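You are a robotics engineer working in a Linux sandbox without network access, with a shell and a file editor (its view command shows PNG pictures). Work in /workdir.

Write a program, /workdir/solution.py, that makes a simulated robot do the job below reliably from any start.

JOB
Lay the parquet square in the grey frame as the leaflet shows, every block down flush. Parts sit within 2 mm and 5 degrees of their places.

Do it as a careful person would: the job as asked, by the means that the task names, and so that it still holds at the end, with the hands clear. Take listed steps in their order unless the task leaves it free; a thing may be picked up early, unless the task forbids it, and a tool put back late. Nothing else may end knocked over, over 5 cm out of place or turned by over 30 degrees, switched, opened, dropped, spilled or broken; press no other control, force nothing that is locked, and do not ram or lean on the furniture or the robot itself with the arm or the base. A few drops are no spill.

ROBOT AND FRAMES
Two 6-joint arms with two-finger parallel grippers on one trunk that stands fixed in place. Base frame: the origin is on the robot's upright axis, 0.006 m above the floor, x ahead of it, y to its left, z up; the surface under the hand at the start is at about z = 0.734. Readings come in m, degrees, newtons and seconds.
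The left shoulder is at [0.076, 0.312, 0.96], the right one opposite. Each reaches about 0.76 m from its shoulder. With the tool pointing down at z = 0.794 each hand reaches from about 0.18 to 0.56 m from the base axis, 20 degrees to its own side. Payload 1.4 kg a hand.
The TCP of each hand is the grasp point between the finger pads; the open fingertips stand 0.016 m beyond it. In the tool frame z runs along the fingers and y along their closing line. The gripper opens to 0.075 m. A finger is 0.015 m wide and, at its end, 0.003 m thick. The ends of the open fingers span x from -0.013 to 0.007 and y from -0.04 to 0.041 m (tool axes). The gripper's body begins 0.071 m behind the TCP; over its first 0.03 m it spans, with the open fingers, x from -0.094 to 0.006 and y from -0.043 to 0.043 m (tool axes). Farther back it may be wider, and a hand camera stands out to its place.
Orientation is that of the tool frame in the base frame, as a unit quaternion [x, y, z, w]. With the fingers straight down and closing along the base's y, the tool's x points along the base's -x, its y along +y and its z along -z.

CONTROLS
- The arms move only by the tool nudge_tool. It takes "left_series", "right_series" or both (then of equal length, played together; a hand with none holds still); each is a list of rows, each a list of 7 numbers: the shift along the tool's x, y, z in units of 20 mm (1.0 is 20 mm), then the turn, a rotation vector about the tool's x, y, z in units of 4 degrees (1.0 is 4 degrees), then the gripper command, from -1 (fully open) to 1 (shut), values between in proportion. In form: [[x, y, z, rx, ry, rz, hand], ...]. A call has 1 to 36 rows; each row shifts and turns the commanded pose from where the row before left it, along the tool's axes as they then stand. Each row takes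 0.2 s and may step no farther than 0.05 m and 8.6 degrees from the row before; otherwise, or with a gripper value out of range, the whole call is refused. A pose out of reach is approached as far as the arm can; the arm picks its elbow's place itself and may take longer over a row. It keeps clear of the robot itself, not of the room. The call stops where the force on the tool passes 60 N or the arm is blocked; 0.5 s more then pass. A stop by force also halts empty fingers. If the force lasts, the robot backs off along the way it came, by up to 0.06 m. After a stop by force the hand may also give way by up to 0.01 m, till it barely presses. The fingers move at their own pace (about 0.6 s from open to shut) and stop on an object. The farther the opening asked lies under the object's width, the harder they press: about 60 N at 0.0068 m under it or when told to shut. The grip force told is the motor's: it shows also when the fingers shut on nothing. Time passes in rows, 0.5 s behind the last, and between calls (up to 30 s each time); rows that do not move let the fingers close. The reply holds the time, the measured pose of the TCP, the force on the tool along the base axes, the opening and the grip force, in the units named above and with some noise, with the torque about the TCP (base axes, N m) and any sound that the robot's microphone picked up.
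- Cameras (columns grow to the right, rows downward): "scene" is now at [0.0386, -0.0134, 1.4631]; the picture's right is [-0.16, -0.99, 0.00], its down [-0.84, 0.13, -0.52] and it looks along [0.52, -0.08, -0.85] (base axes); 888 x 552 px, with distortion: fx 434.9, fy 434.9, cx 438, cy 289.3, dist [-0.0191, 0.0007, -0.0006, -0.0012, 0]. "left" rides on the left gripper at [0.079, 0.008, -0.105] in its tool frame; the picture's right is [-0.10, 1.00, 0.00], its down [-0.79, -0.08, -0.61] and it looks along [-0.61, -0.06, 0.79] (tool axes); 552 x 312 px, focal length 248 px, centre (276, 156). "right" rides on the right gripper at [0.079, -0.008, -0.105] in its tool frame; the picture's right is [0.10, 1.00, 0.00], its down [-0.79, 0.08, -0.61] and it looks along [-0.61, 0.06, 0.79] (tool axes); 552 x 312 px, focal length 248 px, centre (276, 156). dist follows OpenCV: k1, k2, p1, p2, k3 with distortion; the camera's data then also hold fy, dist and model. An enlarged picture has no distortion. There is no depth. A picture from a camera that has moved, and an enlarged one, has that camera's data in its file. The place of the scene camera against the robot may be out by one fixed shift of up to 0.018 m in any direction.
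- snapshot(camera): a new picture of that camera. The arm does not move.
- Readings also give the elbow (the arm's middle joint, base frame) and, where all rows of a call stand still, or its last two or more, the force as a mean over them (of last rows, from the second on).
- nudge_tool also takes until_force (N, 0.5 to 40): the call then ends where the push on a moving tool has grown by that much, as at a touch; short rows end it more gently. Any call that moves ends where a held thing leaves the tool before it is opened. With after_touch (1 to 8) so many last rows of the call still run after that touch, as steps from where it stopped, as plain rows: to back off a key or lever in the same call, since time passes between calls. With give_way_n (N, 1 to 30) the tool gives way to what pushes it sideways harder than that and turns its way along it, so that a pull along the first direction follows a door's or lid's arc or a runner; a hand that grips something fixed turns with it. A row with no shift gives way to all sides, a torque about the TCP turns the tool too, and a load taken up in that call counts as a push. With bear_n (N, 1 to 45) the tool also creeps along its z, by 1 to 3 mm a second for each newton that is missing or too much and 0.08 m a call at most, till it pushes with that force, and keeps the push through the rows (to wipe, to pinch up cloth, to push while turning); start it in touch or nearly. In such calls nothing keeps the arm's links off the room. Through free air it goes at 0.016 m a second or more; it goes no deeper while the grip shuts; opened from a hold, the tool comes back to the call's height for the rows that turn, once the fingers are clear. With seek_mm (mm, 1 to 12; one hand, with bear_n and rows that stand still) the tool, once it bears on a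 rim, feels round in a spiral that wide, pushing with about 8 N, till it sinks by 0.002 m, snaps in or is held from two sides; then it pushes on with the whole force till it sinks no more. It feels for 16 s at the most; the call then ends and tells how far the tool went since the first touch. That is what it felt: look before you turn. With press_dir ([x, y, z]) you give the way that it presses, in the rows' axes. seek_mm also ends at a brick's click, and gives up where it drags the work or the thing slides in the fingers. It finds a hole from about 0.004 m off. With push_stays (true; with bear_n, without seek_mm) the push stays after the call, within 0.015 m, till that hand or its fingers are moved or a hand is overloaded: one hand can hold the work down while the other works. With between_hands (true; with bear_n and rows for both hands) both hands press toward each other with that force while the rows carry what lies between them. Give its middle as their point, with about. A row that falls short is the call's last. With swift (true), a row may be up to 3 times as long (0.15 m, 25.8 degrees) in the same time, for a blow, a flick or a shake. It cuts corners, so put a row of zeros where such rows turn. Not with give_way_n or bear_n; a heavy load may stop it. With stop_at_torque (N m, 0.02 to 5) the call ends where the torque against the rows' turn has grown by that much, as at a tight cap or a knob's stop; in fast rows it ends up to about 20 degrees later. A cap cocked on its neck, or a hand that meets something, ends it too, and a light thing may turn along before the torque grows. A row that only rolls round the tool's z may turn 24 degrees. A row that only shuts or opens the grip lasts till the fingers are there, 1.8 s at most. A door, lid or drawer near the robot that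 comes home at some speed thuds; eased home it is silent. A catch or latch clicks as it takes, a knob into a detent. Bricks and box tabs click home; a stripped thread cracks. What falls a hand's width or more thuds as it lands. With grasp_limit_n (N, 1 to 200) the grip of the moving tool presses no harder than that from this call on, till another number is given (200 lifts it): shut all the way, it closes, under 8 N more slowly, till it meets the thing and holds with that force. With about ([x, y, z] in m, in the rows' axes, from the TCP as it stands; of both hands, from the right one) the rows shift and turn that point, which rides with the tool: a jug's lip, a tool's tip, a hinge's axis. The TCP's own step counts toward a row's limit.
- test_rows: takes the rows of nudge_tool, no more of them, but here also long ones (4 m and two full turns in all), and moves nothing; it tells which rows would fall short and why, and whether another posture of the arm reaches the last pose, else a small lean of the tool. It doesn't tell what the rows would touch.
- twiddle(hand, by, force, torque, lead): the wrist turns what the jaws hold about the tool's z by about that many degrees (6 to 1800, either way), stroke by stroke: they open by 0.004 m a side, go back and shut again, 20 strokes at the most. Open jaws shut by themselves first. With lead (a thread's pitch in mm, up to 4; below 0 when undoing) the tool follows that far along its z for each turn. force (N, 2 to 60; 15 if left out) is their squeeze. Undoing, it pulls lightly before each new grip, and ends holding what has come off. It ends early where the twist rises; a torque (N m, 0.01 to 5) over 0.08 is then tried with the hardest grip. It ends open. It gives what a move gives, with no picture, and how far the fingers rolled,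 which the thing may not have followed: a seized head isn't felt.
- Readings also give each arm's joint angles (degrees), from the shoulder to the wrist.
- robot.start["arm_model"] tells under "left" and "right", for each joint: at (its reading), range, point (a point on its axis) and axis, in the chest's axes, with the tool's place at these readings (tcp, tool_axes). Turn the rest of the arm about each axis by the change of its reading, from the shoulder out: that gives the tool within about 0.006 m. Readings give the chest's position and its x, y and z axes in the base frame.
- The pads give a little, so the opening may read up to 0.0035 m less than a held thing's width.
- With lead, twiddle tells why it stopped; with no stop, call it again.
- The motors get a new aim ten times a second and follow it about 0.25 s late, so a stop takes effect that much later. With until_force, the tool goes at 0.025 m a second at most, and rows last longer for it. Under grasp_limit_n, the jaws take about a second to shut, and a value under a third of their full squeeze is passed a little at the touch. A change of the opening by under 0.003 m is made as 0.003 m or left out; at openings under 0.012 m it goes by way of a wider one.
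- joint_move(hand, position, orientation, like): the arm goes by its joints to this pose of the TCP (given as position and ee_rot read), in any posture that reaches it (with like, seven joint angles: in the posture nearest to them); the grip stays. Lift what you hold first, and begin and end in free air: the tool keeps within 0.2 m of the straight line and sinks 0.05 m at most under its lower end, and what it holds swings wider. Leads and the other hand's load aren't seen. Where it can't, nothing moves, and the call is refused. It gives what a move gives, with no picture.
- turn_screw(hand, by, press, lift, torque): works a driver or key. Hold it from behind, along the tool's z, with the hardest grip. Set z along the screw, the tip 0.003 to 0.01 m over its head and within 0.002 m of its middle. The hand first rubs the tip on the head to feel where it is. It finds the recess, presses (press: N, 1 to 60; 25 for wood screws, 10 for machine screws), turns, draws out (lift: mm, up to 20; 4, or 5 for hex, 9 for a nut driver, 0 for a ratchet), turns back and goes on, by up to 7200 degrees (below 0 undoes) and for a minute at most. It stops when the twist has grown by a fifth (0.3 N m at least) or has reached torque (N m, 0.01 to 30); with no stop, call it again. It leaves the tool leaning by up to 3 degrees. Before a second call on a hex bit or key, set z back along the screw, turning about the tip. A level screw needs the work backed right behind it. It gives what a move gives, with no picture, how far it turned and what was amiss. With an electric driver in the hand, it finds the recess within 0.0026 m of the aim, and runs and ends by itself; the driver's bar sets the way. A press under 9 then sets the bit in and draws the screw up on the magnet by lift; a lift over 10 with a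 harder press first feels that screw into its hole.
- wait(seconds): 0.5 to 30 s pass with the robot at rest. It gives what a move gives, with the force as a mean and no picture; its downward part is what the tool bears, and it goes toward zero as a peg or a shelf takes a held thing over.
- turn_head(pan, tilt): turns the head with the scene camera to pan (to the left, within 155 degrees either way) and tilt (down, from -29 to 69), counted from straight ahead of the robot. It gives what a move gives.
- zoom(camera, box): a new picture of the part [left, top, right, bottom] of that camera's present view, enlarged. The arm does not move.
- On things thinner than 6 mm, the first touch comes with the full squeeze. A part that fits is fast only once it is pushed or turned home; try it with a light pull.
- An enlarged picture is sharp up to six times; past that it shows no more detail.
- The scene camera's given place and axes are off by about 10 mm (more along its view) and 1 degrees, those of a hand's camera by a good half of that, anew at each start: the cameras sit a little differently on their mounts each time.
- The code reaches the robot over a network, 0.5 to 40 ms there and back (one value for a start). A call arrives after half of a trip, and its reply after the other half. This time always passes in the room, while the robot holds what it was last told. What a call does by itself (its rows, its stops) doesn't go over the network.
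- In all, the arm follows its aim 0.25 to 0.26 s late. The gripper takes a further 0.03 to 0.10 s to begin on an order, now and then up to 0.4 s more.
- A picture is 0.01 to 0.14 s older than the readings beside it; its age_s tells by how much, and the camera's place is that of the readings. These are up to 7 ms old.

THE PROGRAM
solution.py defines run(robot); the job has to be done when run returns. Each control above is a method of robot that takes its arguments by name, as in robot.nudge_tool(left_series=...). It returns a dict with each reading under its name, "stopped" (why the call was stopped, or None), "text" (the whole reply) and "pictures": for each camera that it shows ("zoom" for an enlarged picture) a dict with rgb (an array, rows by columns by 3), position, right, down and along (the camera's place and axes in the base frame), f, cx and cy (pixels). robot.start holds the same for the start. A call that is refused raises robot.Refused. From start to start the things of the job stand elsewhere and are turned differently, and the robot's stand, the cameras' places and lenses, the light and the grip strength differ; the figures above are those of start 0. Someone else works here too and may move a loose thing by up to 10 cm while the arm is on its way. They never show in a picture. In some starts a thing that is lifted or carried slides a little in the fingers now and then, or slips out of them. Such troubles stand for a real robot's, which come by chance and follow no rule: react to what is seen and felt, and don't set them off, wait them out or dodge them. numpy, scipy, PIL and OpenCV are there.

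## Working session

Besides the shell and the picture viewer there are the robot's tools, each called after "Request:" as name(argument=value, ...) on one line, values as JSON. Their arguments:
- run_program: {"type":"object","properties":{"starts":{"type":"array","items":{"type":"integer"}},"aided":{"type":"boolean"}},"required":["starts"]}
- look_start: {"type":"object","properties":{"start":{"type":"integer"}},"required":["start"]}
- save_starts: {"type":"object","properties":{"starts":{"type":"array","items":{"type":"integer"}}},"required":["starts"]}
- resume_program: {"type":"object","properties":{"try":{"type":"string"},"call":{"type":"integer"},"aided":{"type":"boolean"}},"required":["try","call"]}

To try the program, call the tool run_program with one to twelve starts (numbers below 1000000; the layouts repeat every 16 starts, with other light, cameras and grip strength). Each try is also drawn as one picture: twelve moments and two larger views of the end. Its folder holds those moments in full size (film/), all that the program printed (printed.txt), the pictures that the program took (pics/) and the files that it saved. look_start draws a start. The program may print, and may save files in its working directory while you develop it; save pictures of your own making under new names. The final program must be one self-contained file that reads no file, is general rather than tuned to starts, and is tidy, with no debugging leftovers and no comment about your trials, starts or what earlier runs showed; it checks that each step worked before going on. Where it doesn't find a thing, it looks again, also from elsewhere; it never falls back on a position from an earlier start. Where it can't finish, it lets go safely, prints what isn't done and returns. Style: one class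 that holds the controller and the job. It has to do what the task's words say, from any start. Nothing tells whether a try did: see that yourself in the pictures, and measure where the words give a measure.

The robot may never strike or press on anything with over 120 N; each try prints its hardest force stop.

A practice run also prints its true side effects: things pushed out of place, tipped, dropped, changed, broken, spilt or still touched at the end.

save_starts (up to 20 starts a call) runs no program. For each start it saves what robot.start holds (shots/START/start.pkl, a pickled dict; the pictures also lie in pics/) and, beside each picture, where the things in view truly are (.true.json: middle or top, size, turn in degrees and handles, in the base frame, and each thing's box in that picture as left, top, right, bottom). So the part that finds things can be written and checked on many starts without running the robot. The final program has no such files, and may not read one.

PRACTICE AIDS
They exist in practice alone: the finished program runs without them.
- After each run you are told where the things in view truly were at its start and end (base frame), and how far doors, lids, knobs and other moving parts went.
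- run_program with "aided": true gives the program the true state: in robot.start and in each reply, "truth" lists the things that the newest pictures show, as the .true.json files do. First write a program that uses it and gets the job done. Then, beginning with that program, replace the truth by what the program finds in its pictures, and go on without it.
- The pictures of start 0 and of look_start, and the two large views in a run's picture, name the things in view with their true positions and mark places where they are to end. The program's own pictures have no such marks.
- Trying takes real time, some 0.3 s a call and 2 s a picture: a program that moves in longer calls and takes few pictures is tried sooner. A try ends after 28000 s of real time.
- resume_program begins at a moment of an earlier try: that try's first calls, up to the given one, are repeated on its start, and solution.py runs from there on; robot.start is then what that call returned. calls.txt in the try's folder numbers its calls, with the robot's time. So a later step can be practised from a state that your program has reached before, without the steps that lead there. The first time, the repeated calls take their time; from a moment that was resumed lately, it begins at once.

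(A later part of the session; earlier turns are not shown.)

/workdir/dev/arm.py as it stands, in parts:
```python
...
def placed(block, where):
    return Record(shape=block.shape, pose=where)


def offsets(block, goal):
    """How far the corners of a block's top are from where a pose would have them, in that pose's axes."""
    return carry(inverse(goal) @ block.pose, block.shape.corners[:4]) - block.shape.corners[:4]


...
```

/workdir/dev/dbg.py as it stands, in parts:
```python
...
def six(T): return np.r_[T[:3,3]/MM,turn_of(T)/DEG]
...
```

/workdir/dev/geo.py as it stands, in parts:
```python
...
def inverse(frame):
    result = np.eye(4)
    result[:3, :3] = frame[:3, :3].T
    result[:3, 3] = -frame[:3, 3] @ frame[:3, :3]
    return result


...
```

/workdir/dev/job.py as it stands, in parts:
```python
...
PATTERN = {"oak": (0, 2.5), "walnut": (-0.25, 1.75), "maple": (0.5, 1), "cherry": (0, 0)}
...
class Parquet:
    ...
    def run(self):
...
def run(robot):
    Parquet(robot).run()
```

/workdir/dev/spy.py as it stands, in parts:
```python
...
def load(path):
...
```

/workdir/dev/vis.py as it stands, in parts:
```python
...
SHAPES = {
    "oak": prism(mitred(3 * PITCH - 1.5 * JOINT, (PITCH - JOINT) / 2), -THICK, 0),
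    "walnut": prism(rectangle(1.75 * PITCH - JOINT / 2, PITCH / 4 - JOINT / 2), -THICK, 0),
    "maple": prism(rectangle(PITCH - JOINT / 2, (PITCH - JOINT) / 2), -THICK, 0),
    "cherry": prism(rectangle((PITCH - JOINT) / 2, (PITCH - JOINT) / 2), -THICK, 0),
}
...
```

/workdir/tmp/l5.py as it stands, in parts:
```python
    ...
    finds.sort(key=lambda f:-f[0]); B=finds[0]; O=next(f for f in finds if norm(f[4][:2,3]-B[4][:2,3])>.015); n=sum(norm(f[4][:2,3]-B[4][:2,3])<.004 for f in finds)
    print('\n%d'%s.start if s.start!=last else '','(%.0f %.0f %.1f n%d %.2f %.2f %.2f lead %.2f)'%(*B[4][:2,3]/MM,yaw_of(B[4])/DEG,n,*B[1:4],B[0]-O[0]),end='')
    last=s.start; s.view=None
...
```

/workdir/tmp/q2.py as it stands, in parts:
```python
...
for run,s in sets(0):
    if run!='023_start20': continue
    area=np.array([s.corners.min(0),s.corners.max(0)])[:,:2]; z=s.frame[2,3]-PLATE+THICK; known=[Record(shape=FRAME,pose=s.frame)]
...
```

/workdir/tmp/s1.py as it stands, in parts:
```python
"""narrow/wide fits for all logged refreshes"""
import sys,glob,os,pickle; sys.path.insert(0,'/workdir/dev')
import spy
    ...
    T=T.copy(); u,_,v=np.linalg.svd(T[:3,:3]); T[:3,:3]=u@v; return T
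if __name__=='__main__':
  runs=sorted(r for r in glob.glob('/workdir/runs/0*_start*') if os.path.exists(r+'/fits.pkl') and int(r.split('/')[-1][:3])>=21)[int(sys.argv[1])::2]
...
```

```bash
cd /workdir && cat > tmp/s2.py <<'E'
import sys,pickle; sys.path.insert(0,'/workdir/dev')
from dbg import *
from job import *
S=sum((pickle.load(open(f'/workdir/tmp/sset{k}.pkl','rb')) for k in (0,1)),[])
def old(f): return (f.count+2)/(len(f.borne)+2.5)
def new(f):
    if not len(f.borne): return .8
    w=1/(np.bincount(f.edge)[f.edge]+3); return (w@(f.borne*np.minimum(f.contrast/.15,1))+.4)/(w.sum()+.5)
if __name__=='__main__':
  for mode in ('laid','hold'):
    X=[s for s in S if s.mode==mode]
    for kind in PATTERN: print(mode,kind,sum(s.kind==kind for s in X),'old',np.percentile([max(map(old,s.fits)) for s in X if s.kind==kind],[0,1,5,25,50]),'new',np.percentile([max(map(new,s.fits)) for s in X if s.kind==kind],[0,1,5,25,50]))
    if mode!=sys.argv[1]: continue
    for s in X:
        if s.run=='023_start20' and s.n>590: continue
        sh=Record(shape=SHAPES[s.kind])
        d=[np.abs(offsets(placed(sh,f.pose),s.fits[1].pose)).max()/MM for f in s.fits]
        if max(d)>1.5 or max(map(new,s.fits))<.75:
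            ref=s.goal if mode=='laid' else s.prior
            print(s.run[1:3]+'_'+s.run[9:],s.n,s.k,s.kind[0],'D' if s.doubted else '-',' | '.join('%.2f %.2f '%(old(f),new(f))+str(six(inverse(ref)@f.pose)[[0,1,5] if mode=='laid' else [0,2,4]].round(1)).replace('  ',' ') for f in s.fits))
E
python3 tmp/s2.py laid | head -150
```

```text
laid oak 1508 old [0.72 0.95 0.97 0.99 0.99] new [0.77 0.9  0.95 0.97 0.97]
laid walnut 960 old [0.61 0.76 0.89 0.99 0.99] new [0.63 0.8  0.87 0.92 0.95]
laid maple 378 old [0.93 0.96 0.97 0.99 0.99] new [0.91 0.93 0.95 0.97 0.97]
laid cherry 24 old [0.98 0.98 0.98 0.98 0.98] new [0.94 0.94 0.94 0.97 0.97]
21_10 297 0 w D 0.80 0.71 [-0.6 0.3 -0. ] | 0.98 0.95 [-0.5 -2.4 0. ] | 0.98 0.95 [-0.5 -2.4 0. ]
21_10 439 0 w D 0.95 0.85 [ 0.9 0.6 -0. ] | 0.99 0.97 [-0.6 0.6 -0.1] | 0.99 0.97 [-0.6 0.6 -0. ]
21_14 222 0 w D 0.68 0.62 [-3. -0.2 0.9] | 0.96 0.90 [ 5.8 -2.3 -1.9] | 0.96 0.90 [ 5.8 -2.3 -1.9]
21_14 351 2 w - 0.99 0.92 [-0.4 0.7 -1.2] | 0.99 0.91 [-0.4 0.7 -1.2] | 0.99 0.91 [-0.6 2.2 0.3]
21_14 371 2 w - 0.99 0.93 [-0.6 0.6 -1.3] | 0.99 0.93 [-0.6 0.9 -1.2] | 0.99 0.91 [-0.6 2.3 0.1]
21_14 379 2 w - 0.99 0.91 [-0.7 0.7 -1.3] | 0.99 0.91 [-0.7 0.9 -1.2] | 0.99 0.89 [-0.8 2.3 0.2]
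21_14 400 2 w - 0.99 0.92 [-0.6 0.8 -1.3] | 0.99 0.93 [-0.6 0.8 -1.3] | 0.99 0.91 [-0.5 2.3 0.1]
21_14 430 3 w - 0.99 0.92 [-0.5 0.8 -1.3] | 0.99 0.92 [-0.5 0.9 -1.3] | 0.99 0.91 [-0.5 2.4 0.1]
21_5 332 2 w - 0.99 0.94 [-0.  0.2 -0.3] | 0.99 0.92 [0. 1.4 0.8] | 0.99 0.92 [0. 1.5 1.1]
21_5 352 3 w - 0.99 0.91 [0. 1.5 1. ] | 0.99 0.91 [0. 1.5 1. ] | 0.99 0.90 [-0.2 2.3 -0. ]
21_5 360 3 w - 0.99 0.91 [0. 1.5 1. ] | 0.99 0.92 [0. 1.6 1. ] | 0.99 0.90 [-0.2 2.3 0. ]
21_5 368 4 w - 0.99 0.94 [0.1 2. 0.5] | 0.99 0.93 [0.1 1.6 1. ] | 0.99 0.92 [0.1 2.3 0. ]
21_5 376 3 w - 0.99 0.92 [0.2 1.6 1.1] | 0.99 0.94 [0.2 1.7 0.9] | 0.99 0.92 [0.2 2.3 0. ]
23_16 202 0 w D 0.88 0.67 [-2.1 1.1 -0. ] | 0.99 0.96 [5.9 1.1 0. ] | 0.99 0.96 [5.9 1.1 0. ]
23_16 210 0 w D 0.90 0.69 [-1.8 1. -0. ] | 0.99 0.97 [5.5 1. 0. ] | 0.99 0.97 [5.5 1. 0. ]
23_16 218 0 w D 0.90 0.69 [-2.1 0.9 -0. ] | 0.99 0.98 [5.2 0.9 0. ] | 0.99 0.98 [5.2 0.9 0. ]
23_16 226 0 w D 0.91 0.72 [-1.9 0.9 -0. ] | 0.99 0.98 [5. 0.9 0. ] | 0.99 0.98 [5. 0.9 0. ]
23_16 413 9 w - 0.99 0.94 [-0.3 -0.1 0.1] | 0.99 0.94 [-0.3 -0.1 0.1] | 0.99 0.95 [-0.3 0.7 1.3]
23_16 433 10 w - 0.99 0.93 [-0.2 0.1 -0.3] | 0.99 0.93 [-0.2 0.1 -0.3] | 0.99 0.97 [-0.2 1.1 0.8]
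23_16 460 11 w - 0.99 0.93 [-0.3 0.2 -0.3] | 0.99 0.93 [-0.3 0.2 -0.3] | 0.99 0.96 [-0.3 1.1 0.9]
23_16 468 9 w - 0.99 0.93 [-0.5 0.5 0.2] | 0.99 0.93 [-0.5 0.3 -0.1] | 0.98 0.95 [-0.6 1.7 0.3]
23_16 468 11 w - 0.99 0.93 [-0.3 0.1 -0.3] | 0.99 0.93 [-0.3 0.1 -0.3] | 0.99 0.95 [-0.3 1.1 0.9]
23_16 488 10 w - 0.99 0.92 [-0.6 0.2 -0.2] | 0.99 0.92 [-0.6 0.2 -0.2] | 0.92 0.93 [-0.7 1.5 0.7]
23_16 488 12 w - 0.99 0.93 [-0.3 0.2 -0.3] | 0.99 0.93 [-0.3 0.2 -0.3] | 0.99 0.96 [-0.3 0.9 0.6]
23_18 198 0 w D 0.62 0.63 [-0.1 -0.9 0.2] | 0.99 0.98 [-0.2 -2.7 -2.2] | 0.99 0.98 [-0.2 -2.7 -2.3]
23_18 355 6 w - 0.99 0.95 [-0.8 1.7 -0.1] | 0.99 0.96 [-0.8 0.5 -0.5] | 0.99 0.95 [-0.8 0.3 -0.5]
23_18 373 7 w - 0.99 0.94 [-0.8 0.1 -0.2] | 0.99 0.94 [-0.8 0.1 -0.2] | 0.99 0.93 [-0.8 1.1 0.8]
23_18 394 9 w - 0.99 0.91 [ 0.7 0.8 -1.1] | 0.99 0.91 [ 0.7 0.8 -1. ] | 0.99 0.90 [0.7 2.3 0.1]
23_20 208 0 w D 0.41 0.48 [ 0. -82.7 -1.5] | 0.77 0.85 [ -0.1 -78.  3.4] | 0.77 0.85 [ -0.1 -78.  3.4]
23_20 222 0 w D 0.84 0.62 [-5.8 1.2 0. ] | 0.95 0.92 [-0.2 1.2 0. ] | 0.95 0.92 [-0.2 1.2 -0. ]
23_20 248 0 w D 0.70 0.76 [ 0.6 -1.  0.5] | 0.99 0.97 [ 0.5 -5.5 -2.9] | 0.99 0.97 [ 0.5 -5.5 -2.9]
23_20 262 0 w D 0.61 0.68 [ 1.1 1.4 -1.4] | 0.99 0.96 [1.2 0.6 0. ] | 0.99 0.96 [1.3 0.6 0.1]
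23_24 188 0 w D 0.50 0.62 [ 0.5 -2.1 -2.1] | 0.96 0.96 [ 0.5 -5.7 1.5] | 0.96 0.96 [ 0.5 -5.7 1.5]
23_24 373 6 w - 0.99 0.88 [-0.9 0.8 -0.9] | 0.99 0.88 [-0.9 -0. -0. ] | 0.99 0.89 [-0.9 0.9 1.5]
23_24 381 6 w - 0.99 0.88 [-0.9 -0.1 0.1] | 0.99 0.88 [-0.9 -0.1 0.1] | 0.99 0.88 [-0.9 2.2 0.2]
23_24 385 5 w - 0.99 0.88 [-0.9 -0.1 0.1] | 0.99 0.88 [-0.9 -0.1 0.1] | 0.99 0.88 [-0.9 2.1 0.2]
23_24 412 6 w - 0.99 0.88 [-0.9 -0.2 0.1] | 0.99 0.88 [-0.9 -0.2 0.1] | 0.99 0.88 [-0.9 1.9 0.3]
23_24 432 6 w - 0.99 0.88 [-0.9 -0.2 0.2] | 0.99 0.88 [-0.9 -0.2 0.2] | 0.99 0.89 [-0.9 0.9 1.4]
23_26 173 0 w D 0.63 0.61 [-0.1 -0.7 1.4] | 0.96 0.91 [ 0.8 -3.5 1.4] | 0.96 0.91 [ 0.8 -3.5 1.4]
23_26 209 0 w D 0.90 0.90 [-0.5 1.2 -0.1] | 0.91 0.93 [ 1.1 1.2 -0.1] | 0.93 0.94 [ 1.2 1.2 -0. ]
23_26 310 5 w - 0.97 0.92 [0.8 1.5 0.5] | 0.97 0.92 [0.8 1.5 0.5] | 0.97 0.91 [ 0.8 1. -0.5]
23_26 351 6 w - 0.99 0.92 [ 0.8 1.2 -0.8] | 0.99 0.91 [0.8 2. 0.1] | 0.99 0.91 [0.8 2.2 0.3]
23_26 379 6 w - 0.99 0.93 [-0.6 -0.4 -0.1] | 0.95 0.95 [-0.7 1.  0.5] | 0.99 0.94 [-0.5 -0.4 -0.1]
23_26 379 7 w - 0.96 0.93 [0.8 1.2 0.9] | 0.96 0.93 [0.8 1.2 0.8] | 0.99 0.93 [ 0.8 0.9 -0.8]
23_26 379 9 w - 0.99 0.91 [1.2 1.2 0.5] | 0.99 0.91 [1.1 1.2 0.5] | 0.99 0.93 [ 0.9 0.4 -0.5]
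23_26 399 7 w - 0.99 0.93 [0.8 1.3 1.2] | 0.99 0.93 [0.8 1.3 1.2] | 0.99 0.91 [0.8 2.3 0.1]
23_26 399 9 w - 0.99 0.91 [1. 1.2 0.5] | 0.99 0.91 [1. 1.3 0.6] | 0.99 0.93 [ 0.9 0.4 -0.5]
23_28 374 5 w - 0.99 0.95 [ 0.1 0.7 -0.6] | 0.99 0.95 [ 0.1 0.7 -0.6] | 0.99 0.96 [0. 1.5 0.8]
21_13 230 4 w - 0.99 0.97 [-0.9 0.6 -0.1] | 0.99 0.97 [-0.9 0.6 -0.1] | 0.99 0.95 [ 0.8 0.6 -0.1]
21_13 251 5 w - 0.99 0.95 [-0.9 0.6 -0.1] | 0.99 0.95 [-0.9 0.6 -0.1] | 0.99 0.94 [ 1.3 0.6 -0.1]
21_13 251 6 w - 0.99 0.95 [ 0.2 0.7 -0.2] | 0.99 0.95 [ 0.2 0.7 -0.2] | 0.99 0.95 [-1.8 0.7 -0.1]
21_13 277 7 w - 0.99 0.95 [ 0.1 0.7 -0.3] | 0.99 0.95 [ 0.1 0.7 -0.3] | 0.99 0.95 [-1.8 0.7 -0.1]
21_13 313 6 w - 0.99 0.92 [-0.7 0.1 0.6] | 0.99 0.88 [-0.6 1.4 -0. ] | 0.99 0.89 [-0.9 0.6 1.3]
21_13 361 10 w - 0.99 0.96 [-0.9 1.5 0.4] | 0.94 0.94 [-0.9 1.5 0.4] | 0.99 0.96 [-1.  0.6 -0.5]
21_13 382 9 w - 0.99 0.87 [-0.6 1.2 -0. ] | 0.99 0.88 [-0.6 1.4 0.4] | 0.99 0.89 [-0.3 0.8 -0.5]
21_4 265 0 w D 0.82 0.79 [ 0.5 -0.7 -0.6] | 0.82 0.88 [ 0. -1.4 -1.4] | 0.81 0.85 [ 0.5 -1.4 -1.4]
21_7 271 0 w D 0.50 0.50 [-3.3 0.7 0.8] | 0.46 0.49 [ 1. -2.3 -0.8] | 0.74 0.77 [ 0.8 -5.8 -5.5]
21_7 287 0 w D 0.35 0.43 [ 0.3 5.1 -4. ] | 0.94 0.87 [ 0.4 1.1 -0.1] | 0.94 0.87 [ 0.4 1. -0. ]
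21_7 314 0 w D 0.92 0.79 [-2.2 -1.4 -0.1] | 0.99 0.97 [-0.1 -1.4 -0.2] | 0.99 0.97 [ 0.1 -1.4 -0.2]
21_7 343 0 m D 0.74 0.64 [ 2.1 -1.5 -1.3] | 0.93 0.94 [-1.2 -1.5 -1.2] | 0.93 0.94 [-1.2 -1.4 -1.3]
21_7 393 0 m D 0.60 0.58 [-0.8 -1.8 -1.9] | 0.99 0.98 [-0.9 -6. -2. ] | 0.99 0.98 [-1. -6. -2.]
21_7 401 9 w - 0.98 0.95 [-1.3 1.7 0.4] | 0.98 0.95 [-1.3 1.7 0.4] | 0.99 0.94 [-1.3 0.7 -0.5]
21_7 428 10 w - 0.98 0.95 [-1.3 1.7 0.5] | 0.98 0.95 [-1.3 1.7 0.5] | 0.99 0.93 [-1.3 0.5 -0.2]
21_7 436 3 o - 0.98 0.96 [ 0.4 1.4 -0.4] | 0.98 0.96 [0.7 1.5 0.5] | 0.99 0.96 [-0.4 1.4 -0.4]
21_7 436 10 w - 0.98 0.95 [-1.4 1.7 0.5] | 0.98 0.96 [-1.4 1.6 0.7] | 0.99 0.95 [-1.5 0.7 -0.5]
21_7 468 4 o - 0.99 0.95 [0.5 2.1 0. ] | 0.96 0.95 [0.7 1.6 0.4] | 0.98 0.96 [0.7 0.9 0. ]
21_7 468 11 w - 0.98 0.96 [-1.4 1.7 0.6] | 0.98 0.96 [-1.4 1.6 0.8] | 0.99 0.93 [-1.5 0.5 -0.2]
21_7 468 12 w - 0.96 0.92 [ 0.5 -0.3 -0.3] | 0.96 0.92 [ 0.5 -0.3 -0.3] | 0.99 0.97 [0.6 1. 0.9]
21_7 487 0 o D 0.85 0.76 [-0.8 2.  0. ] | 0.93 0.94 [-0.6 0.4 -1. ] | 0.99 0.98 [ 1.1 -0.2 0.1]
21_7 487 4 w - 0.98 0.95 [-0.3 2.5 0.1] | 0.98 0.95 [-0.3 2.5 0.1] | 0.99 0.97 [ 0.1 1.1 -0. ]
21_7 487 11 w - 0.99 0.94 [-1.  1.  0.6] | 0.99 0.94 [-1.  1.  0.6] | 0.99 0.93 [-0.8 0. -0.3]
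21_7 487 12 w - 0.98 0.96 [ 0.6 -0.8 -0.3] | 0.98 0.94 [0.6 0.5 0.3] | 0.98 0.96 [0.3 0.6 0.6]
23_17 369 0 m D 0.77 0.70 [ 0.1 1.3 -0.3] | 0.99 0.98 [ 0.1 -5.4 -0.4] | 0.99 0.98 [ 0.1 -5.4 -0.5]
23_17 397 5 w - 0.99 0.96 [1.4 1.3 0.6] | 0.99 0.94 [ 1.4 0.3 -0.3] | 0.99 0.94 [ 1.4 0.2 -0.3]
23_17 486 9 w - 0.98 0.96 [0.1 1.6 0.6] | 0.99 0.94 [0.1 0.5 0. ] | 0.99 0.93 [ 0.  0.3 -0.1]
23_17 522 10 w - 0.99 0.93 [ 0.1 0.3 -0. ] | 0.98 0.95 [0.1 1.5 0.4] | 0.98 0.95 [0. 1.6 0.5]
23_19 149 0 w D 0.91 0.93 [ 6.6 1.1 -0. ] | 0.85 0.76 [0.2 1.1 0. ] | 0.91 0.93 [6.6 1.1 0. ]
23_19 169 1 w - 0.87 0.79 [0.6 1.1 0. ] | 0.87 0.79 [0.6 1.1 0. ] | 0.90 0.92 [6.5 1.1 0. ]
23_19 202 0 w D 0.63 0.67 [ 0.2 -0.8 -0.1] | 0.75 0.82 [ 0.1 -8.  2.2] | 0.75 0.82 [ 0.1 -7.9 2.3]
23_19 202 1 w - 0.87 0.77 [0.7 1.1 0. ] | 0.87 0.78 [0.6 1.1 0. ] | 0.90 0.92 [6.6 1.1 0. ]
23_19 210 1 w - 0.84 0.74 [0.6 1.1 0. ] | 0.84 0.74 [0.6 1.1 0. ] | 0.90 0.92 [ 6.5 1.1 -0. ]
23_19 227 1 w - 0.85 0.76 [ 0.6 1.1 -0. ] | 0.85 0.76 [ 0.6 1.1 -0. ] | 0.92 0.93 [ 6.6 1.1 -0. ]
23_19 265 0 w D 0.46 0.40 [0.8 0.6 1.2] | 0.75 0.70 [-3.4 4.3 -2.3] | 0.75 0.70 [-3.4 4.3 -2.3]
23_22 168 0 w D 0.70 0.73 [ 1.4 -0.5 0.1] | 0.99 0.98 [ 1.6 -7.6 3. ] | 0.99 0.98 [ 1.6 -7.6 3. ]
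23_22 197 0 w D 0.70 0.74 [-0.6 -0.5 -0.5] | 0.90 0.88 [-1.4 -5.4 1.5] | 0.86 0.86 [-1.4 -5.5 1.6]
23_22 273 8 w - 0.89 0.88 [0.1 1.1 0.1] | 0.82 0.83 [ 0.2 1.3 -0.3] | 0.92 0.90 [0.2 1. 0.8]
23_25 83 0 o D 0.97 0.95 [1. 0.2 0. ] | 0.99 0.98 [ 0.6 -1.  0.5] | 0.99 0.98 [ 0.6 -1.  0.5]
23_25 197 0 w D 0.61 0.59 [ 0.6 -1.2 0.5] | 0.79 0.70 [-0.4 -3.8 -3.1] | 0.94 0.89 [ 0.4 -4.2 -3.8]
23_25 205 3 w - 0.99 0.98 [-0.7 1.  0.1] | 0.99 0.98 [-0.7 1.  0.1] | 0.98 0.94 [1. 1. 0.1]
23_25 233 4 o - 0.99 0.95 [ 2.2 -0.1 0. ] | 0.99 0.95 [ 2.2 -0.1 0. ] | 0.99 0.96 [-0.4 -0.1 0. ]
23_25 281 0 w D 0.99 0.97 [ 0.2 -1.2 -1.3] | 0.99 0.94 [-1.4 -1.2 -1.3] | 0.99 0.97 [ 0.3 -1.2 -1.4]
23_25 281 5 o - 0.99 0.95 [ 1.8 -0.1 0. ] | 0.99 0.95 [ 1.8 -0.1 0. ] | 0.99 0.96 [-0.3 -0.2 0. ]
23_25 318 4 w - 0.99 0.93 [ 1.1 1. -0. ] | 0.99 0.97 [ 1.1 1.7 -0.6] | 0.99 0.94 [1.1 0.9 0. ]
23_25 326 4 w - 0.99 0.96 [ 1.1 1.4 -0.4] | 0.99 0.96 [ 1.1 1.5 -0.4] | 0.99 0.95 [1.1 0.7 0.4]
23_25 334 4 w - 0.99 0.96 [ 1.2 1.8 -0.7] | 0.99 0.96 [ 1.2 1.8 -0.7] | 0.97 0.94 [1.3 0.2 0.8]
23_25 421 6 w - 0.99 0.94 [-0.5 0.8 -1.6] | 0.99 0.95 [-0.5 0.8 -1.6] | 0.99 0.91 [-0.6 -0.2 -0.1]
23_25 421 7 w - 0.95 0.92 [ 1.1 1.8 -1.2] | 0.99 0.92 [ 1.1 0.7 -1.2] | 0.99 0.95 [1.2 2. 0.6]
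23_27 294 0 w D 0.56 0.56 [ 0.8 -0.4 1. ] | 0.75 0.77 [-0.2 -3.7 -3.5] | 0.81 0.88 [ 0.8 -3.8 -3.8]
23_27 302 0 w D 0.41 0.62 [-1.1 3.3 -2.1] | 0.70 0.68 [-2.2 1.7 -0.1] | 0.69 0.69 [-2.2 1.7 0. ]
23_27 369 0 m D 0.85 0.83 [0.9 2. 0.8] | 0.99 0.98 [ 0.9 -4.2 0.2] | 0.99 0.98 [ 0.9 -4.2 0.2]
23_27 369 5 w - 0.77 0.73 [-2.1 1.6 0.1] | 0.77 0.73 [-2.1 1.6 0.1] | 0.77 0.73 [-2.  1.6 0.1]
23_27 398 9 w - 0.94 0.85 [0. 0.9 1. ] | 0.99 0.90 [-0.1 2.4 0.1] | 0.99 0.90 [-0.1 2.5 0.1]
23_27 419 5 w - 0.99 0.96 [1.3 0.7 0.7] | 0.99 0.96 [1.3 0.7 0.7] | 0.99 0.96 [ 1.4 -0. -0.1]
23_27 419 10 w - 0.97 0.89 [0. 1.5 1.1] | 0.97 0.89 [-0.1 2.4 0.1] | 0.93 0.88 [0.1 1.6 1.2]
23_27 427 5 w - 0.99 0.96 [1.4 0.7 0.7] | 0.99 0.96 [ 1.4 0. -0.1] | 0.99 0.96 [ 1.4 0. -0.1]
23_27 476 6 w - 0.99 0.96 [ 1.4 -0. -0.1] | 0.99 0.96 [ 1.4 -0. -0.1] | 0.99 0.96 [1.4 0.7 0.8]
23_27 476 8 w - 0.98 0.96 [-0.5 1.7 0.1] | 0.98 0.96 [-0.5 1.7 0.1] | 0.99 0.93 [-1.1 0.3 -0.1]
23_27 496 7 w - 0.99 0.96 [ 1.4 -0. -0.1] | 0.99 0.96 [ 1.4 -0. -0.1] | 0.99 0.95 [1.4 0.8 0.7]
23_27 496 9 w - 0.98 0.96 [-0.4 1.7 0.1] | 0.95 0.95 [-0.4 1.6 0.3] | 0.99 0.95 [-1.1 1.1 -0.9]
23_31 314 0 m D 0.66 0.71 [-2.3 -0.8 -0.8] | 0.99 0.98 [-2.4 -4.8 -0.6] | 0.99 0.98 [-2.4 -4.9 -0.6]
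23_31 359 6 w - 0.99 0.88 [-0.7 1.9 0.2] | 0.99 0.84 [-0.7 1.2 -0.2] | 0.99 0.88 [-0.7 2.2 0.4]
23_31 380 7 w - 0.99 0.83 [-0.7 1.2 -0.1] | 0.99 0.83 [-0.7 1.2 -0.1] | 0.99 0.87 [-0.8 1.9 0.6]
hold oak 301 old [0.8  0.83 0.89 0.96 0.98] new [0.76 0.82 0.88 0.93 0.95]
hold walnut 279 old [0.8  0.83 0.87 0.93 0.97] new [0.78 0.82 0.85 0.9  0.95]
hold maple 206 old [0.85 0.89 0.91 0.96 0.98] new [0.78 0.85 0.89 0.93 0.96]
hold cherry 55 old [0.78 0.79 0.84 0.96 0.98] new [0.66 0.73 0.81 0.93 0.96]
```

```bash
cd /workdir && python3 tmp/s2.py hold | tail -n +9 | sed 's/\[ /[/g' | head -70; python3 tmp/s2.py hold | wc -l
```

```text
21_10 84 0 o - 0.93 0.94 [-0.2 -0.1 -0. ] | 0.93 0.94 [-0.2 -0.1 -0. ] | 0.93 0.94 [0.4 0.8 -0.4]
21_10 209 0 o - 0.90 0.78 [-0.4 1.7 -3.3] | 0.93 0.80 [0.4 1.7 -3.3] | 0.98 0.95 [-0.3 0.9 -4.1]
21_10 215 0 o - 0.87 0.70 [-1.1 -0.2 -2.9] | 0.98 0.95 [-0.9 -0. -4.9] | 0.99 0.98 [-0.9 0.1 -5.2]
21_10 221 0 o - 0.91 0.91 [-0. -0.9 -3.2] | 0.93 0.91 [-0. -0.6 -3.8] | 0.97 0.95 [0.  0.2 -5.7]
21_10 228 0 o - 0.98 0.96 [0. -0.7 -2.7] | 0.98 0.96 [-0. -0.6 -3.2] | 0.98 0.96 [-0.  0.3 -5.2]
21_10 346 0 w - 0.99 0.97 [-0.4 -1.6 2.3] | 0.95 0.93 [1.3 -0.7 -1.6] | 0.93 0.91 [1.7 -1.2 -1.8]
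21_10 371 0 w - 0.99 0.98 [-0.2 0.5 0.1] | 0.99 0.98 [-0.2 0.5 0.1] | 0.95 0.92 [4.1 0.5 0. ]
21_10 374 0 w - 0.99 0.95 [0.1 0.1 0. ] | 0.99 0.95 [0.1 0.1 0. ] | 0.92 0.84 [4.9 1.3 2.1]
21_10 377 0 w - 0.99 0.98 [-0.2 -0.2 0.1] | 0.95 0.92 [3.5 -0.2 -0. ] | 0.95 0.92 [3.5 -0.2 -0. ]
21_10 380 0 w - 0.74 0.47 [-0.2 0.3 -0.2] | 0.92 0.88 [3.7 0.4 -0.1] | 0.88 0.76 [4.3 0.4 -0.1]
21_10 383 0 w - 0.99 0.98 [-0. -0.4 0.1] | 0.95 0.92 [3.9 -0.4 -0. ] | 0.95 0.92 [3.9 -0.4 -0. ]
21_10 386 0 w - 0.83 0.64 [-0.3 0.5 0.4] | 0.99 0.95 [-4.2 0.3 -0.1] | 0.99 0.95 [-4.2 0.3 -0.1]
21_10 389 0 w - 0.99 0.98 [0.1 -0.4 0.1] | 0.95 0.92 [3.6 -0.5 -0.1] | 0.95 0.92 [3.6 -0.5 -0.1]
21_10 393 0 w - 0.83 0.65 [0.1 0.4 1.3] | 0.99 0.95 [-3.5 -0. -0.3] | 0.99 0.94 [-3.5 0.2 0.1]
21_10 396 0 w - 0.99 0.98 [0.1 0. 0.1] | 0.96 0.96 [3.7 -0.1 -0.1] | 0.96 0.96 [3.7 -0.1 -0.1]
21_10 400 0 w - 0.83 0.62 [0.5 0.6 1.1] | 0.99 0.97 [-3.7 0.2 0.4] | 0.99 0.97 [-3.7 0.3 0.5]
21_14 151 0 o - 0.99 0.97 [-0.2 0.1 0.1] | 0.99 0.90 [1.5 0.1 0.1] | 0.99 0.97 [-0.2 0.1 0.1]
21_14 210 0 w - 0.97 0.95 [0. 0.2 0.2] | 0.97 0.95 [0. 0.2 0.2] | 0.97 0.95 [-0.  1.  0.8]
21_14 213 0 w - 0.84 0.85 [0.4 -0.8 -0.3] | 0.84 0.85 [0.4 -0.8 -0.3] | 0.97 0.95 [1.8 -5.7 -2.1]
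21_14 216 0 w - 0.97 0.95 [0. -0. 0.] | 0.97 0.95 [-0. -0. 0.] | 0.98 0.86 [-2.3 8.2 2.6]
21_14 246 0 w - 0.99 0.98 [-0.4 1. -0.3] | 0.99 0.98 [-0.4 1. -0.3] | 0.96 0.94 [-0.7 -0.1 3. ]
21_14 249 0 w - 0.96 0.94 [-0.2 0.6 0.1] | 0.96 0.94 [-0.2 0.6 0.1] | 0.99 0.96 [4. -6.4 -1.6]
21_14 303 0 m - 0.74 0.70 [-3.6 -1. -1.6] | 0.99 0.98 [-1.7 -5. -0.5] | 0.99 0.98 [-1.2 -5.8 -0.7]
21_14 331 0 m - 0.78 0.76 [-0.7 -0.7 1.4] | 0.96 0.91 [-1.1 -0.8 -0.1] | 0.96 0.91 [-1.1 -0.8 -0.1]
21_14 337 0 m - 0.97 0.94 [-0.1 -0.2 -0.1] | 0.89 0.83 [-1.  0.1 -2.2] | 0.89 0.84 [-1.  0.2 -2.3]
21_14 359 0 m - 0.94 0.93 [-0.2 -0.  0. ] | 0.89 0.81 [-0.8 -1.1 -1.8] | 0.88 0.81 [-0.8 -1.3 -1.9]
21_14 362 0 m - 0.86 0.77 [0.2 0.2 -0. ] | 0.97 0.96 [1. 1.4 2.4] | 0.97 0.96 [1. 1.5 2.5]
21_14 388 0 m - 0.98 0.96 [0.6 1.3 0.9] | 0.98 0.96 [0.6 1.3 0.9] | 0.98 0.96 [1.1 0.6 4.5]
21_14 391 0 m - 0.98 0.96 [0.1 -0.  0.4] | 0.98 0.96 [0.1 -0.  0.4] | 0.98 0.96 [0.3 -0.9 2.9]
21_14 424 0 c - 0.96 0.93 [-0.1 -0.1 0.2] | 0.89 0.81 [-0.1 -0.1 0.2] | 0.75 0.76 [-2.1 -3. -13.5]
21_5 109 0 o - 0.97 0.95 [0.4 -2.4 1.8] | 0.99 0.98 [0.4 -3.2 2.5] | 0.99 0.98 [0.4 -3.4 2.6]
21_5 196 0 w - 0.84 0.85 [0.1 -0.1 -0.1] | 0.84 0.79 [0.5 -0.8 2.6] | 0.88 0.84 [0.6 -1.  2.8]
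21_5 219 0 w - 1.00 0.98 [-0.3 0.1 -0.3] | 1.00 0.98 [-0.3 0.1 -0.4] | 0.94 0.87 [-1.2 0.9 -1.9]
21_5 263 0 w - 0.92 0.87 [-0.8 1.9 -0.6] | 0.92 0.87 [-0.8 1.8 -0.5] | 0.82 0.85 [-1.6 3.3 -0.3]
21_5 396 0 m - 0.95 0.92 [-0.1 -0.3 0.4] | 0.95 0.92 [-0.1 -0.3 0.4] | 0.79 0.72 [-0.3 -0.4 0.6]
23_16 120 0 o - 0.86 0.89 [0. -0.2 -0.2] | 0.86 0.89 [0. -0.2 -0.2] | 0.91 0.92 [-1.5 -2.1 0.5]
23_16 123 0 o - 0.99 0.98 [0.4 1. 0.6] | 0.98 0.95 [0.6 1.1 0.5] | 0.96 0.92 [-1.9 0.1 2.3]
23_16 275 0 w - 0.94 0.90 [1.1 -0.2 0.1] | 0.93 0.89 [1.1 -0.2 0.1] | 0.94 0.92 [0.7 0.6 -0.2]
23_16 278 0 w - 0.99 0.98 [0.3 -0.6 0.1] | 0.99 0.98 [0.3 -0.6 0.1] | 0.94 0.93 [0.2 0. -0.4]
23_16 281 0 w - 0.99 0.97 [-0.3 0.5 -0.3] | 0.98 0.92 [-0.3 0.5 -0.4] | 0.89 0.83 [-0.3 1. -0.9]
23_16 287 0 w - 0.99 0.98 [-0.9 1.5 0. ] | 0.99 0.98 [-1.1 1.6 0.1] | 0.96 0.92 [-1.5 2.6 -0.2]
23_16 476 0 c - 0.99 0.98 [-0.6 0.2 0. ] | 0.99 0.98 [-0.6 0.2 0. ] | 0.94 0.89 [0.7 -1.2 4.2]
23_16 479 0 c - 0.83 0.81 [0.2 -0.1 -1. ] | 0.83 0.81 [0.2 -0.1 -1. ] | 0.81 0.80 [-1.1 1.2 -3.9]
23_16 482 0 c - 0.82 0.80 [-0.2 0.1 -0.1] | 0.97 0.96 [-0.4 0.9 -2.2] | 0.89 0.89 [-3.9 3.7 -6.5]
23_18 163 0 w - 0.98 0.92 [0.1 -0.2 0.1] | 0.98 0.95 [0.1 0.6 0.8] | 0.98 0.92 [0.1 -0.2 0.2]
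23_18 186 0 w - 0.94 0.94 [-0.4 -0.9 0.1] | 0.94 0.94 [-0.4 -0.9 0.1] | 0.94 0.94 [-1.1 -2.8 -0.5]
23_18 189 0 w - 0.98 0.97 [-0.3 -0.6 -0.2] | 0.98 0.97 [-0.3 -0.6 -0.2] | 0.98 0.97 [-0.8 -1.9 -0.6]
23_18 192 0 w - 0.98 0.97 [-0.1 -0.3 -0.2] | 0.98 0.97 [-0.1 -0.3 -0.2] | 0.98 0.97 [-0.6 -1.6 -0.6]
23_18 219 0 w - 0.74 0.74 [-0.1 0.3 -0. ] | 0.90 0.81 [0.6 0.1 -0.8] | 0.83 0.83 [0.5 3.7 -4.3]
23_18 225 0 w - 0.76 0.73 [0.1 0.2 -0.2] | 0.96 0.89 [0.2 -0. -0.4] | 0.92 0.87 [1.1 3.4 -5.2]
23_18 365 0 m - 0.77 0.81 [0.1 -1.  0.8] | 0.86 0.88 [-0. -2. -0.3] | 0.87 0.90 [0.2 -2.4 -0.3]
23_18 388 0 c - 0.94 0.88 [-0.5 0.3 -0. ] | 0.94 0.88 [-0.5 0.3 0. ] | 0.98 0.97 [-1.5 1.9 0.2]
23_20 155 0 o - 0.99 0.96 [-0.4 0.2 0. ] | 0.99 0.96 [-0.4 0.2 0. ] | 0.94 0.90 [-1.4 1.7 -1.8]
23_20 199 0 w - 0.92 0.88 [-0.  0.7 -0.5] | 0.93 0.91 [-0.6 2. -1.6] | 0.93 0.91 [-0.7 2.2 -1.7]
23_20 305 0 w - 0.93 0.92 [-0.5 0.2 -0.2] | 0.92 0.91 [-0.5 0.2 -0.2] | 0.78 0.78 [0.2 1.9 0.1]
23_24 85 0 o - 0.86 0.90 [-0.4 -0.9 0.6] | 0.86 0.90 [-0.4 -0.9 0.6] | 0.94 0.91 [-0.3 -0.3 0.6]
23_24 130 0 o - 0.98 0.94 [-1. -0.2 1.8] | 0.95 0.90 [-1.1 0.2 1.6] | 0.98 0.94 [-0.9 -0.2 1.8]
23_24 136 0 o - 0.95 0.86 [0.3 0.1 -0.8] | 0.91 0.84 [0.  0.7 -2. ] | 0.84 0.78 [1.  0.6 -1.7]
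23_24 142 0 o - 0.92 0.86 [0.3 -1.  0.3] | 0.97 0.92 [0.8 -0.3 -1.9] | 0.97 0.92 [2.1 -0.8 -1.7]
23_24 265 0 w - 0.90 0.85 [0.  0.2 -0. ] | 0.86 0.77 [0.  0.2 -0. ] | 0.90 0.82 [-0.2 -2.8 2.8]
23_24 317 0 m - 0.86 0.88 [0.4 1.4 -0.3] | 0.86 0.88 [0.4 1.4 -0.3] | 0.92 0.87 [1.3 2.4 -0.4]
23_24 320 0 m - 0.82 0.82 [0.2 1. 0.7] | 0.82 0.82 [0.2 1. 0.7] | 0.91 0.93 [-0.3 0.1 0.5]
23_24 323 0 m - 0.91 0.86 [0.7 0.2 -1.2] | 0.91 0.86 [0.7 0.2 -1.2] | 0.91 0.87 [0.8 5.2 7.1]
23_26 216 0 w - 0.97 0.96 [0.2 -2.  2.4] | 0.97 0.96 [0.2 -2.2 2.5] | 0.91 0.90 [-0.3 0.1 -0.2]
23_26 222 0 w - 0.96 0.93 [0.  0.3 -0.5] | 0.98 0.96 [0.6 -0.4 1.1] | 0.98 0.96 [0.5 -0.8 1.5]
23_26 267 0 m - 0.82 0.76 [0.2 -1.4 1.5] | 0.91 0.91 [-0.4 0.3 -0. ] | 0.91 0.91 [-0.5 0.5 -0. ]
23_26 301 0 m - 0.92 0.91 [-0.4 -0.8 0.5] | 0.95 0.93 [-0.4 -0.8 0.5] | 0.90 0.91 [0.9 1.3 -1.2]
23_26 304 0 m - 0.99 0.98 [-0.1 -0.2 0.3] | 0.96 0.96 [-0.1 -0.2 0.3] | 0.91 0.92 [0.9 1.5 -1.1]
23_28 105 0 o - 0.98 0.95 [-0. -0.6 -0.2] | 0.88 0.88 [-0. -1. -1.7] | 0.95 0.93 [0. -1.2 -0.3]
23_28 212 0 w - 0.89 0.85 [0.4 -0.9 -0.7] | 0.94 0.88 [0.3 -1.8 -0.5] | 0.94 0.91 [0.3 -1.9 -0.6]
145
```

```bash
cd /workdir && python3 dev/brief.py runs/023_start16 | cut -c1-260 | sed -n 8,60p;  awk '$1>=202 && $1<=218' runs/023_start16/trace.txt | cut -c1-190
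```

```text
103 pick r oak@-57,-335 c0 [2,180,12,0] 
108 lay r c0 (3.2 1.6 26.1) (0.7 -0.1 23.4) (-1.3 0.6 7.1) (-0.8 0.9 24.2) (0.9 0.1 1.8) | => o[0.5 -0.6 -0. 0.2]
129 poke r oak@-0,-94 c2 [-0. -0. 0.]  => o[-0.2 0.6 0. -0.]
137 pick r oak@61,-430 c0 [-20,0,12,0] 
142 lay r c1 (-0.6 1.8 19.1) (0.5 0.5 24.9) (0.4 -1.1 0.4) | => o[0. -1.2 0. 0.]
157 poke r oak@-94,0 c2 [-0. 0. -0.]  => o[0.2 0.3 0. -0.]
165 pick l walnut@-27,156 c2 [9,0,33,0] 
170 lay l c9 short0.108 (20.4 -25. 28.3) (18.8 -25. 23.2) (18.1 -25.7 10.1) | => w[18. -24.2 -0. -2.3]
186 poke r walnut@-42,8 c2 [ 0.11 -0.01 -0. ]  => w[6.6 1. -0. -0.]
194 poke r walnut@68,3 c1 [ 0. 0.01 -0. ] TOP  => w[5.9 1.1 -0. 0.]
202 poke r walnut@68,4 c1 [ 0. 0.01 -0. ] TOP  => w[5.5 1. -0. 0.]
210 poke r walnut@68,4 c1 [ 0. 0.01 -0. ] TOP  => w[5.2 0.9 -0. 0.]
218 poke r walnut@67,4 c1 [ 0. 0.01 -0. ] TOP  => w[5. 0.9 -0. 0.]
226 relay   => NO:walnut0.36/0.36 trace walnut<17.4 4.5 19.0 y-90.0 t0.0> add_block walnut <52.2 4.4 19.0 y91.1 t0.0>
241 pick r walnut@52,4 c1 [41,0,-23,0] 
246 lay r c3 (0.2 -2.3 21.8) (0.1 -0.1 23.5) (-1.1 2.9 18.6) (0.3 1.5 24.4) (-0.6 0.4 13.7) | => w[-0.2 -0.1 0. 0.1]
267 pick l walnut@32,348 c0 [-5,0,23,0] 
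272 lay l c1 (0.7 1.5 24.2) (-1.4 -0.3 24.9) (1.6 0.1 16.7) (-0. 0.3 21.1) (0.4 -0.2 9.9) | => w[0.1 -2.8 0. 0.8]
293 poke r walnut@-9,64 c2 [0. 0. 0.]  => w[0.4 0.9 -0. 0.1]
301 pick l walnut@116,228 c0 [58,180,33,0] 
306 lay l c6 (1.1 1.1 28.5) (-2.3 -0.5 23.2) (-0.6 0.2 15.2) | => w[0.1 -1.4 -0. -0.7]
321 poke r walnut@9,-65 c2 [-0. -0. 0.]  => w[-0. 0.9 -0. -0.]
329 pick l walnut@2,479 c0 [22,180,23,0] 
334 lay l c1 (1.7 1.6 24.2) (-1.1 -0. 24.3) (-0.9 -0.5 16.8) (0.1 -0.3 25.4) (0.3 0.6 12.1) | => w[0.5 -0.5 -0. -0.8]
356 poke r walnut@-66,-9 c2 [-0. 0. 0.]  => w[1. 0.6 -0. -0.]
364 pick l maple@-100,345 c0 [-32,180,-33,0] 
369 lay l c9 short0.036 (-2.6 -36.1 27.2) (1.2 -35. 25.7) (0.3 -34.8 8.8) | => m[0. -34.5 0. 1.1]
384 poke r maple@4,-19 c2 [ 0.04 -0. 0. ]  => m[0.4 1.1 0. 0.1]
392 pick l maple@-144,475 c0 [-7,0,33,0] 
397 lay l c2 (0.6 1.8 28.4) (-0.3 0.4 22.5) (0.2 0.8 10.7) | => m[-0.5 -0.2 0. -0.4]
413 pick l maple@-161,200 c0 [27,180,23,0] 
418 lay l c2 (0.2 0.7 29.1) (1.6 -1. 26.) (1. 0.6 11.8) | => m[0.8 -0.5 0. -0.] m[0.6 0.5 0. -0.5]
433 pick l maple@118,447 c0 [29,180,33,0] 
438 lay l c2 (0.7 -1.3 24.4) (1.2 1.7 21.4) (-1.1 0.3 17.3) (-0.8 0.3 23.9) (0.2 1.4 13.3) | => m[-0.9 -0.6 0. -0.8]
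460 poke r maple@-18,-37 c2 [-0. -0. 0.]  => m[-1.3 1.1 0. -0.2]
468 pick l cherry@-37,248 c0 [-7,0,33,0] 
473 lay l c2 (3.8 -0.1 28.) (-1.1 1.1 24.2) (0.8 -1. 11.7) | => c[1.3 0.2 0. 0.1] m[0.7 2. 0. 0.2]
488 check_flush  m0.4 m0.6 m0.3 o0.4 m0.4 c0.8 o0.3 o0.1 w0.5 w0.7 w0.7 o0.6 w0.3
real 914 s, robot 798 s 
final c(1.5 0.2) m(0.9 0.6) m(0.8 1.9) m(1.0 0.0) m(-1.1 1.2) o(0.3 1.0) o(-0.5 0.6) o(0.5 0.3) o(0.7 0.5) w(0.5 0.8) w(1.0 0.3) w(-0.6 0.2) w(-0.3 0.2) 
 202   recheck walnut True 1.00 n63 moved [ 7.9  0.  -0.  -0.  -0.   0. ] slot[ 5.9  1.1 -0.  -0.  -0.   0. ]
 202 poke {arm=right block=walnut<67.6 3.6 19.0 y-90.0 t0.0> start=<61.7 1.0 40.4 y-93.7 t26.7> way=[-0. -0. -1.] stroke=[ 0.    0.01 -0.  ] cost=1.317}
 202   travel right <61.7 1.0 62.4 y-93.7 t26.7>
 204     drive 50 miss [0.1 0.4 2.6 0.2 0.1 0.1] F [-1. -1.  0.] gap 75.1 
 205   look right sup 0.97 n162 [-0.1  -0.11 -0.01 -0.04  0.01 -0.01]
 206   drive 13 miss [-0.1 -0.5 -0.9 -0.1 -0.2 -0. ] F [ 1. -0.  1.] gap 0.0 
 207   drive 9 miss [ 1.8 -0.1 -1.8 -0.4 -0.9 -0.6] F [ 1.  0. -0.] gap 0.0 
 207 survey
 209   drive 45 miss [ 0.2  2.5 -1.4  0.1 -0.5 -0.4] F [0. 0. 1.] gap 0.0 
 210   recheck walnut True 1.00 n63 moved [ 7.5 -0.1 -0.  -0.  -0.   0. ] slot[ 5.5  1.  -0.  -0.  -0.   0. ]
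 210 poke {arm=right block=walnut<67.5 4.0 19.0 y-90.0 t0.0> start=<61.6 1.4 40.4 y-93.7 t26.7> way=[-0. -0. -1.] stroke=[ 0.    0.01 -0.  ] cost=1.302}
 210   travel right <61.6 1.4 62.4 y-93.7 t26.7>
 212     drive 50 miss [-1.8 -0.6 -0.5 -0.   0.1 -0.2] F [-0. -0.  0.] gap 75.1 
 213   look right sup 0.98 n162 [ 0.05  0.11  0.06  0.04 -0.04 -0.03]
 214   drive 13 miss [ 1.2  0.6  1.7  0.  -0.1  0.1] F [ 0. -0.  1.] gap 0.0 
 215   drive 9 miss [ 3.9 -2.1 -1.7 -0.5 -0.9 -0.3] F [ 0.  0. -0.] gap 0.0 
 215 survey
 217   drive 45 miss [ 3.9 -1.3 -2.1  0.1 -0.5 -0.2] F [ 1. -1.  0.] gap 0.0 
 218   recheck walnut True 1.00 n63 moved [ 7.2 -0.  -0.  -0.  -0.  -0. ] slot[ 5.2  0.9 -0.  -0.  -0.   0. ]
 218 poke {arm=right block=walnut<67.4 4.3 19.0 y-90.0 t0.0> start=<61.5 1.8 40.4 y-93.7 t26.7> way=[-0. -0. -1.] stroke=[ 0.    0.01 -0.  ] cost=1.291}
 218   travel right <61.5 1.8 62.4 y-93.7 t26.7>
```

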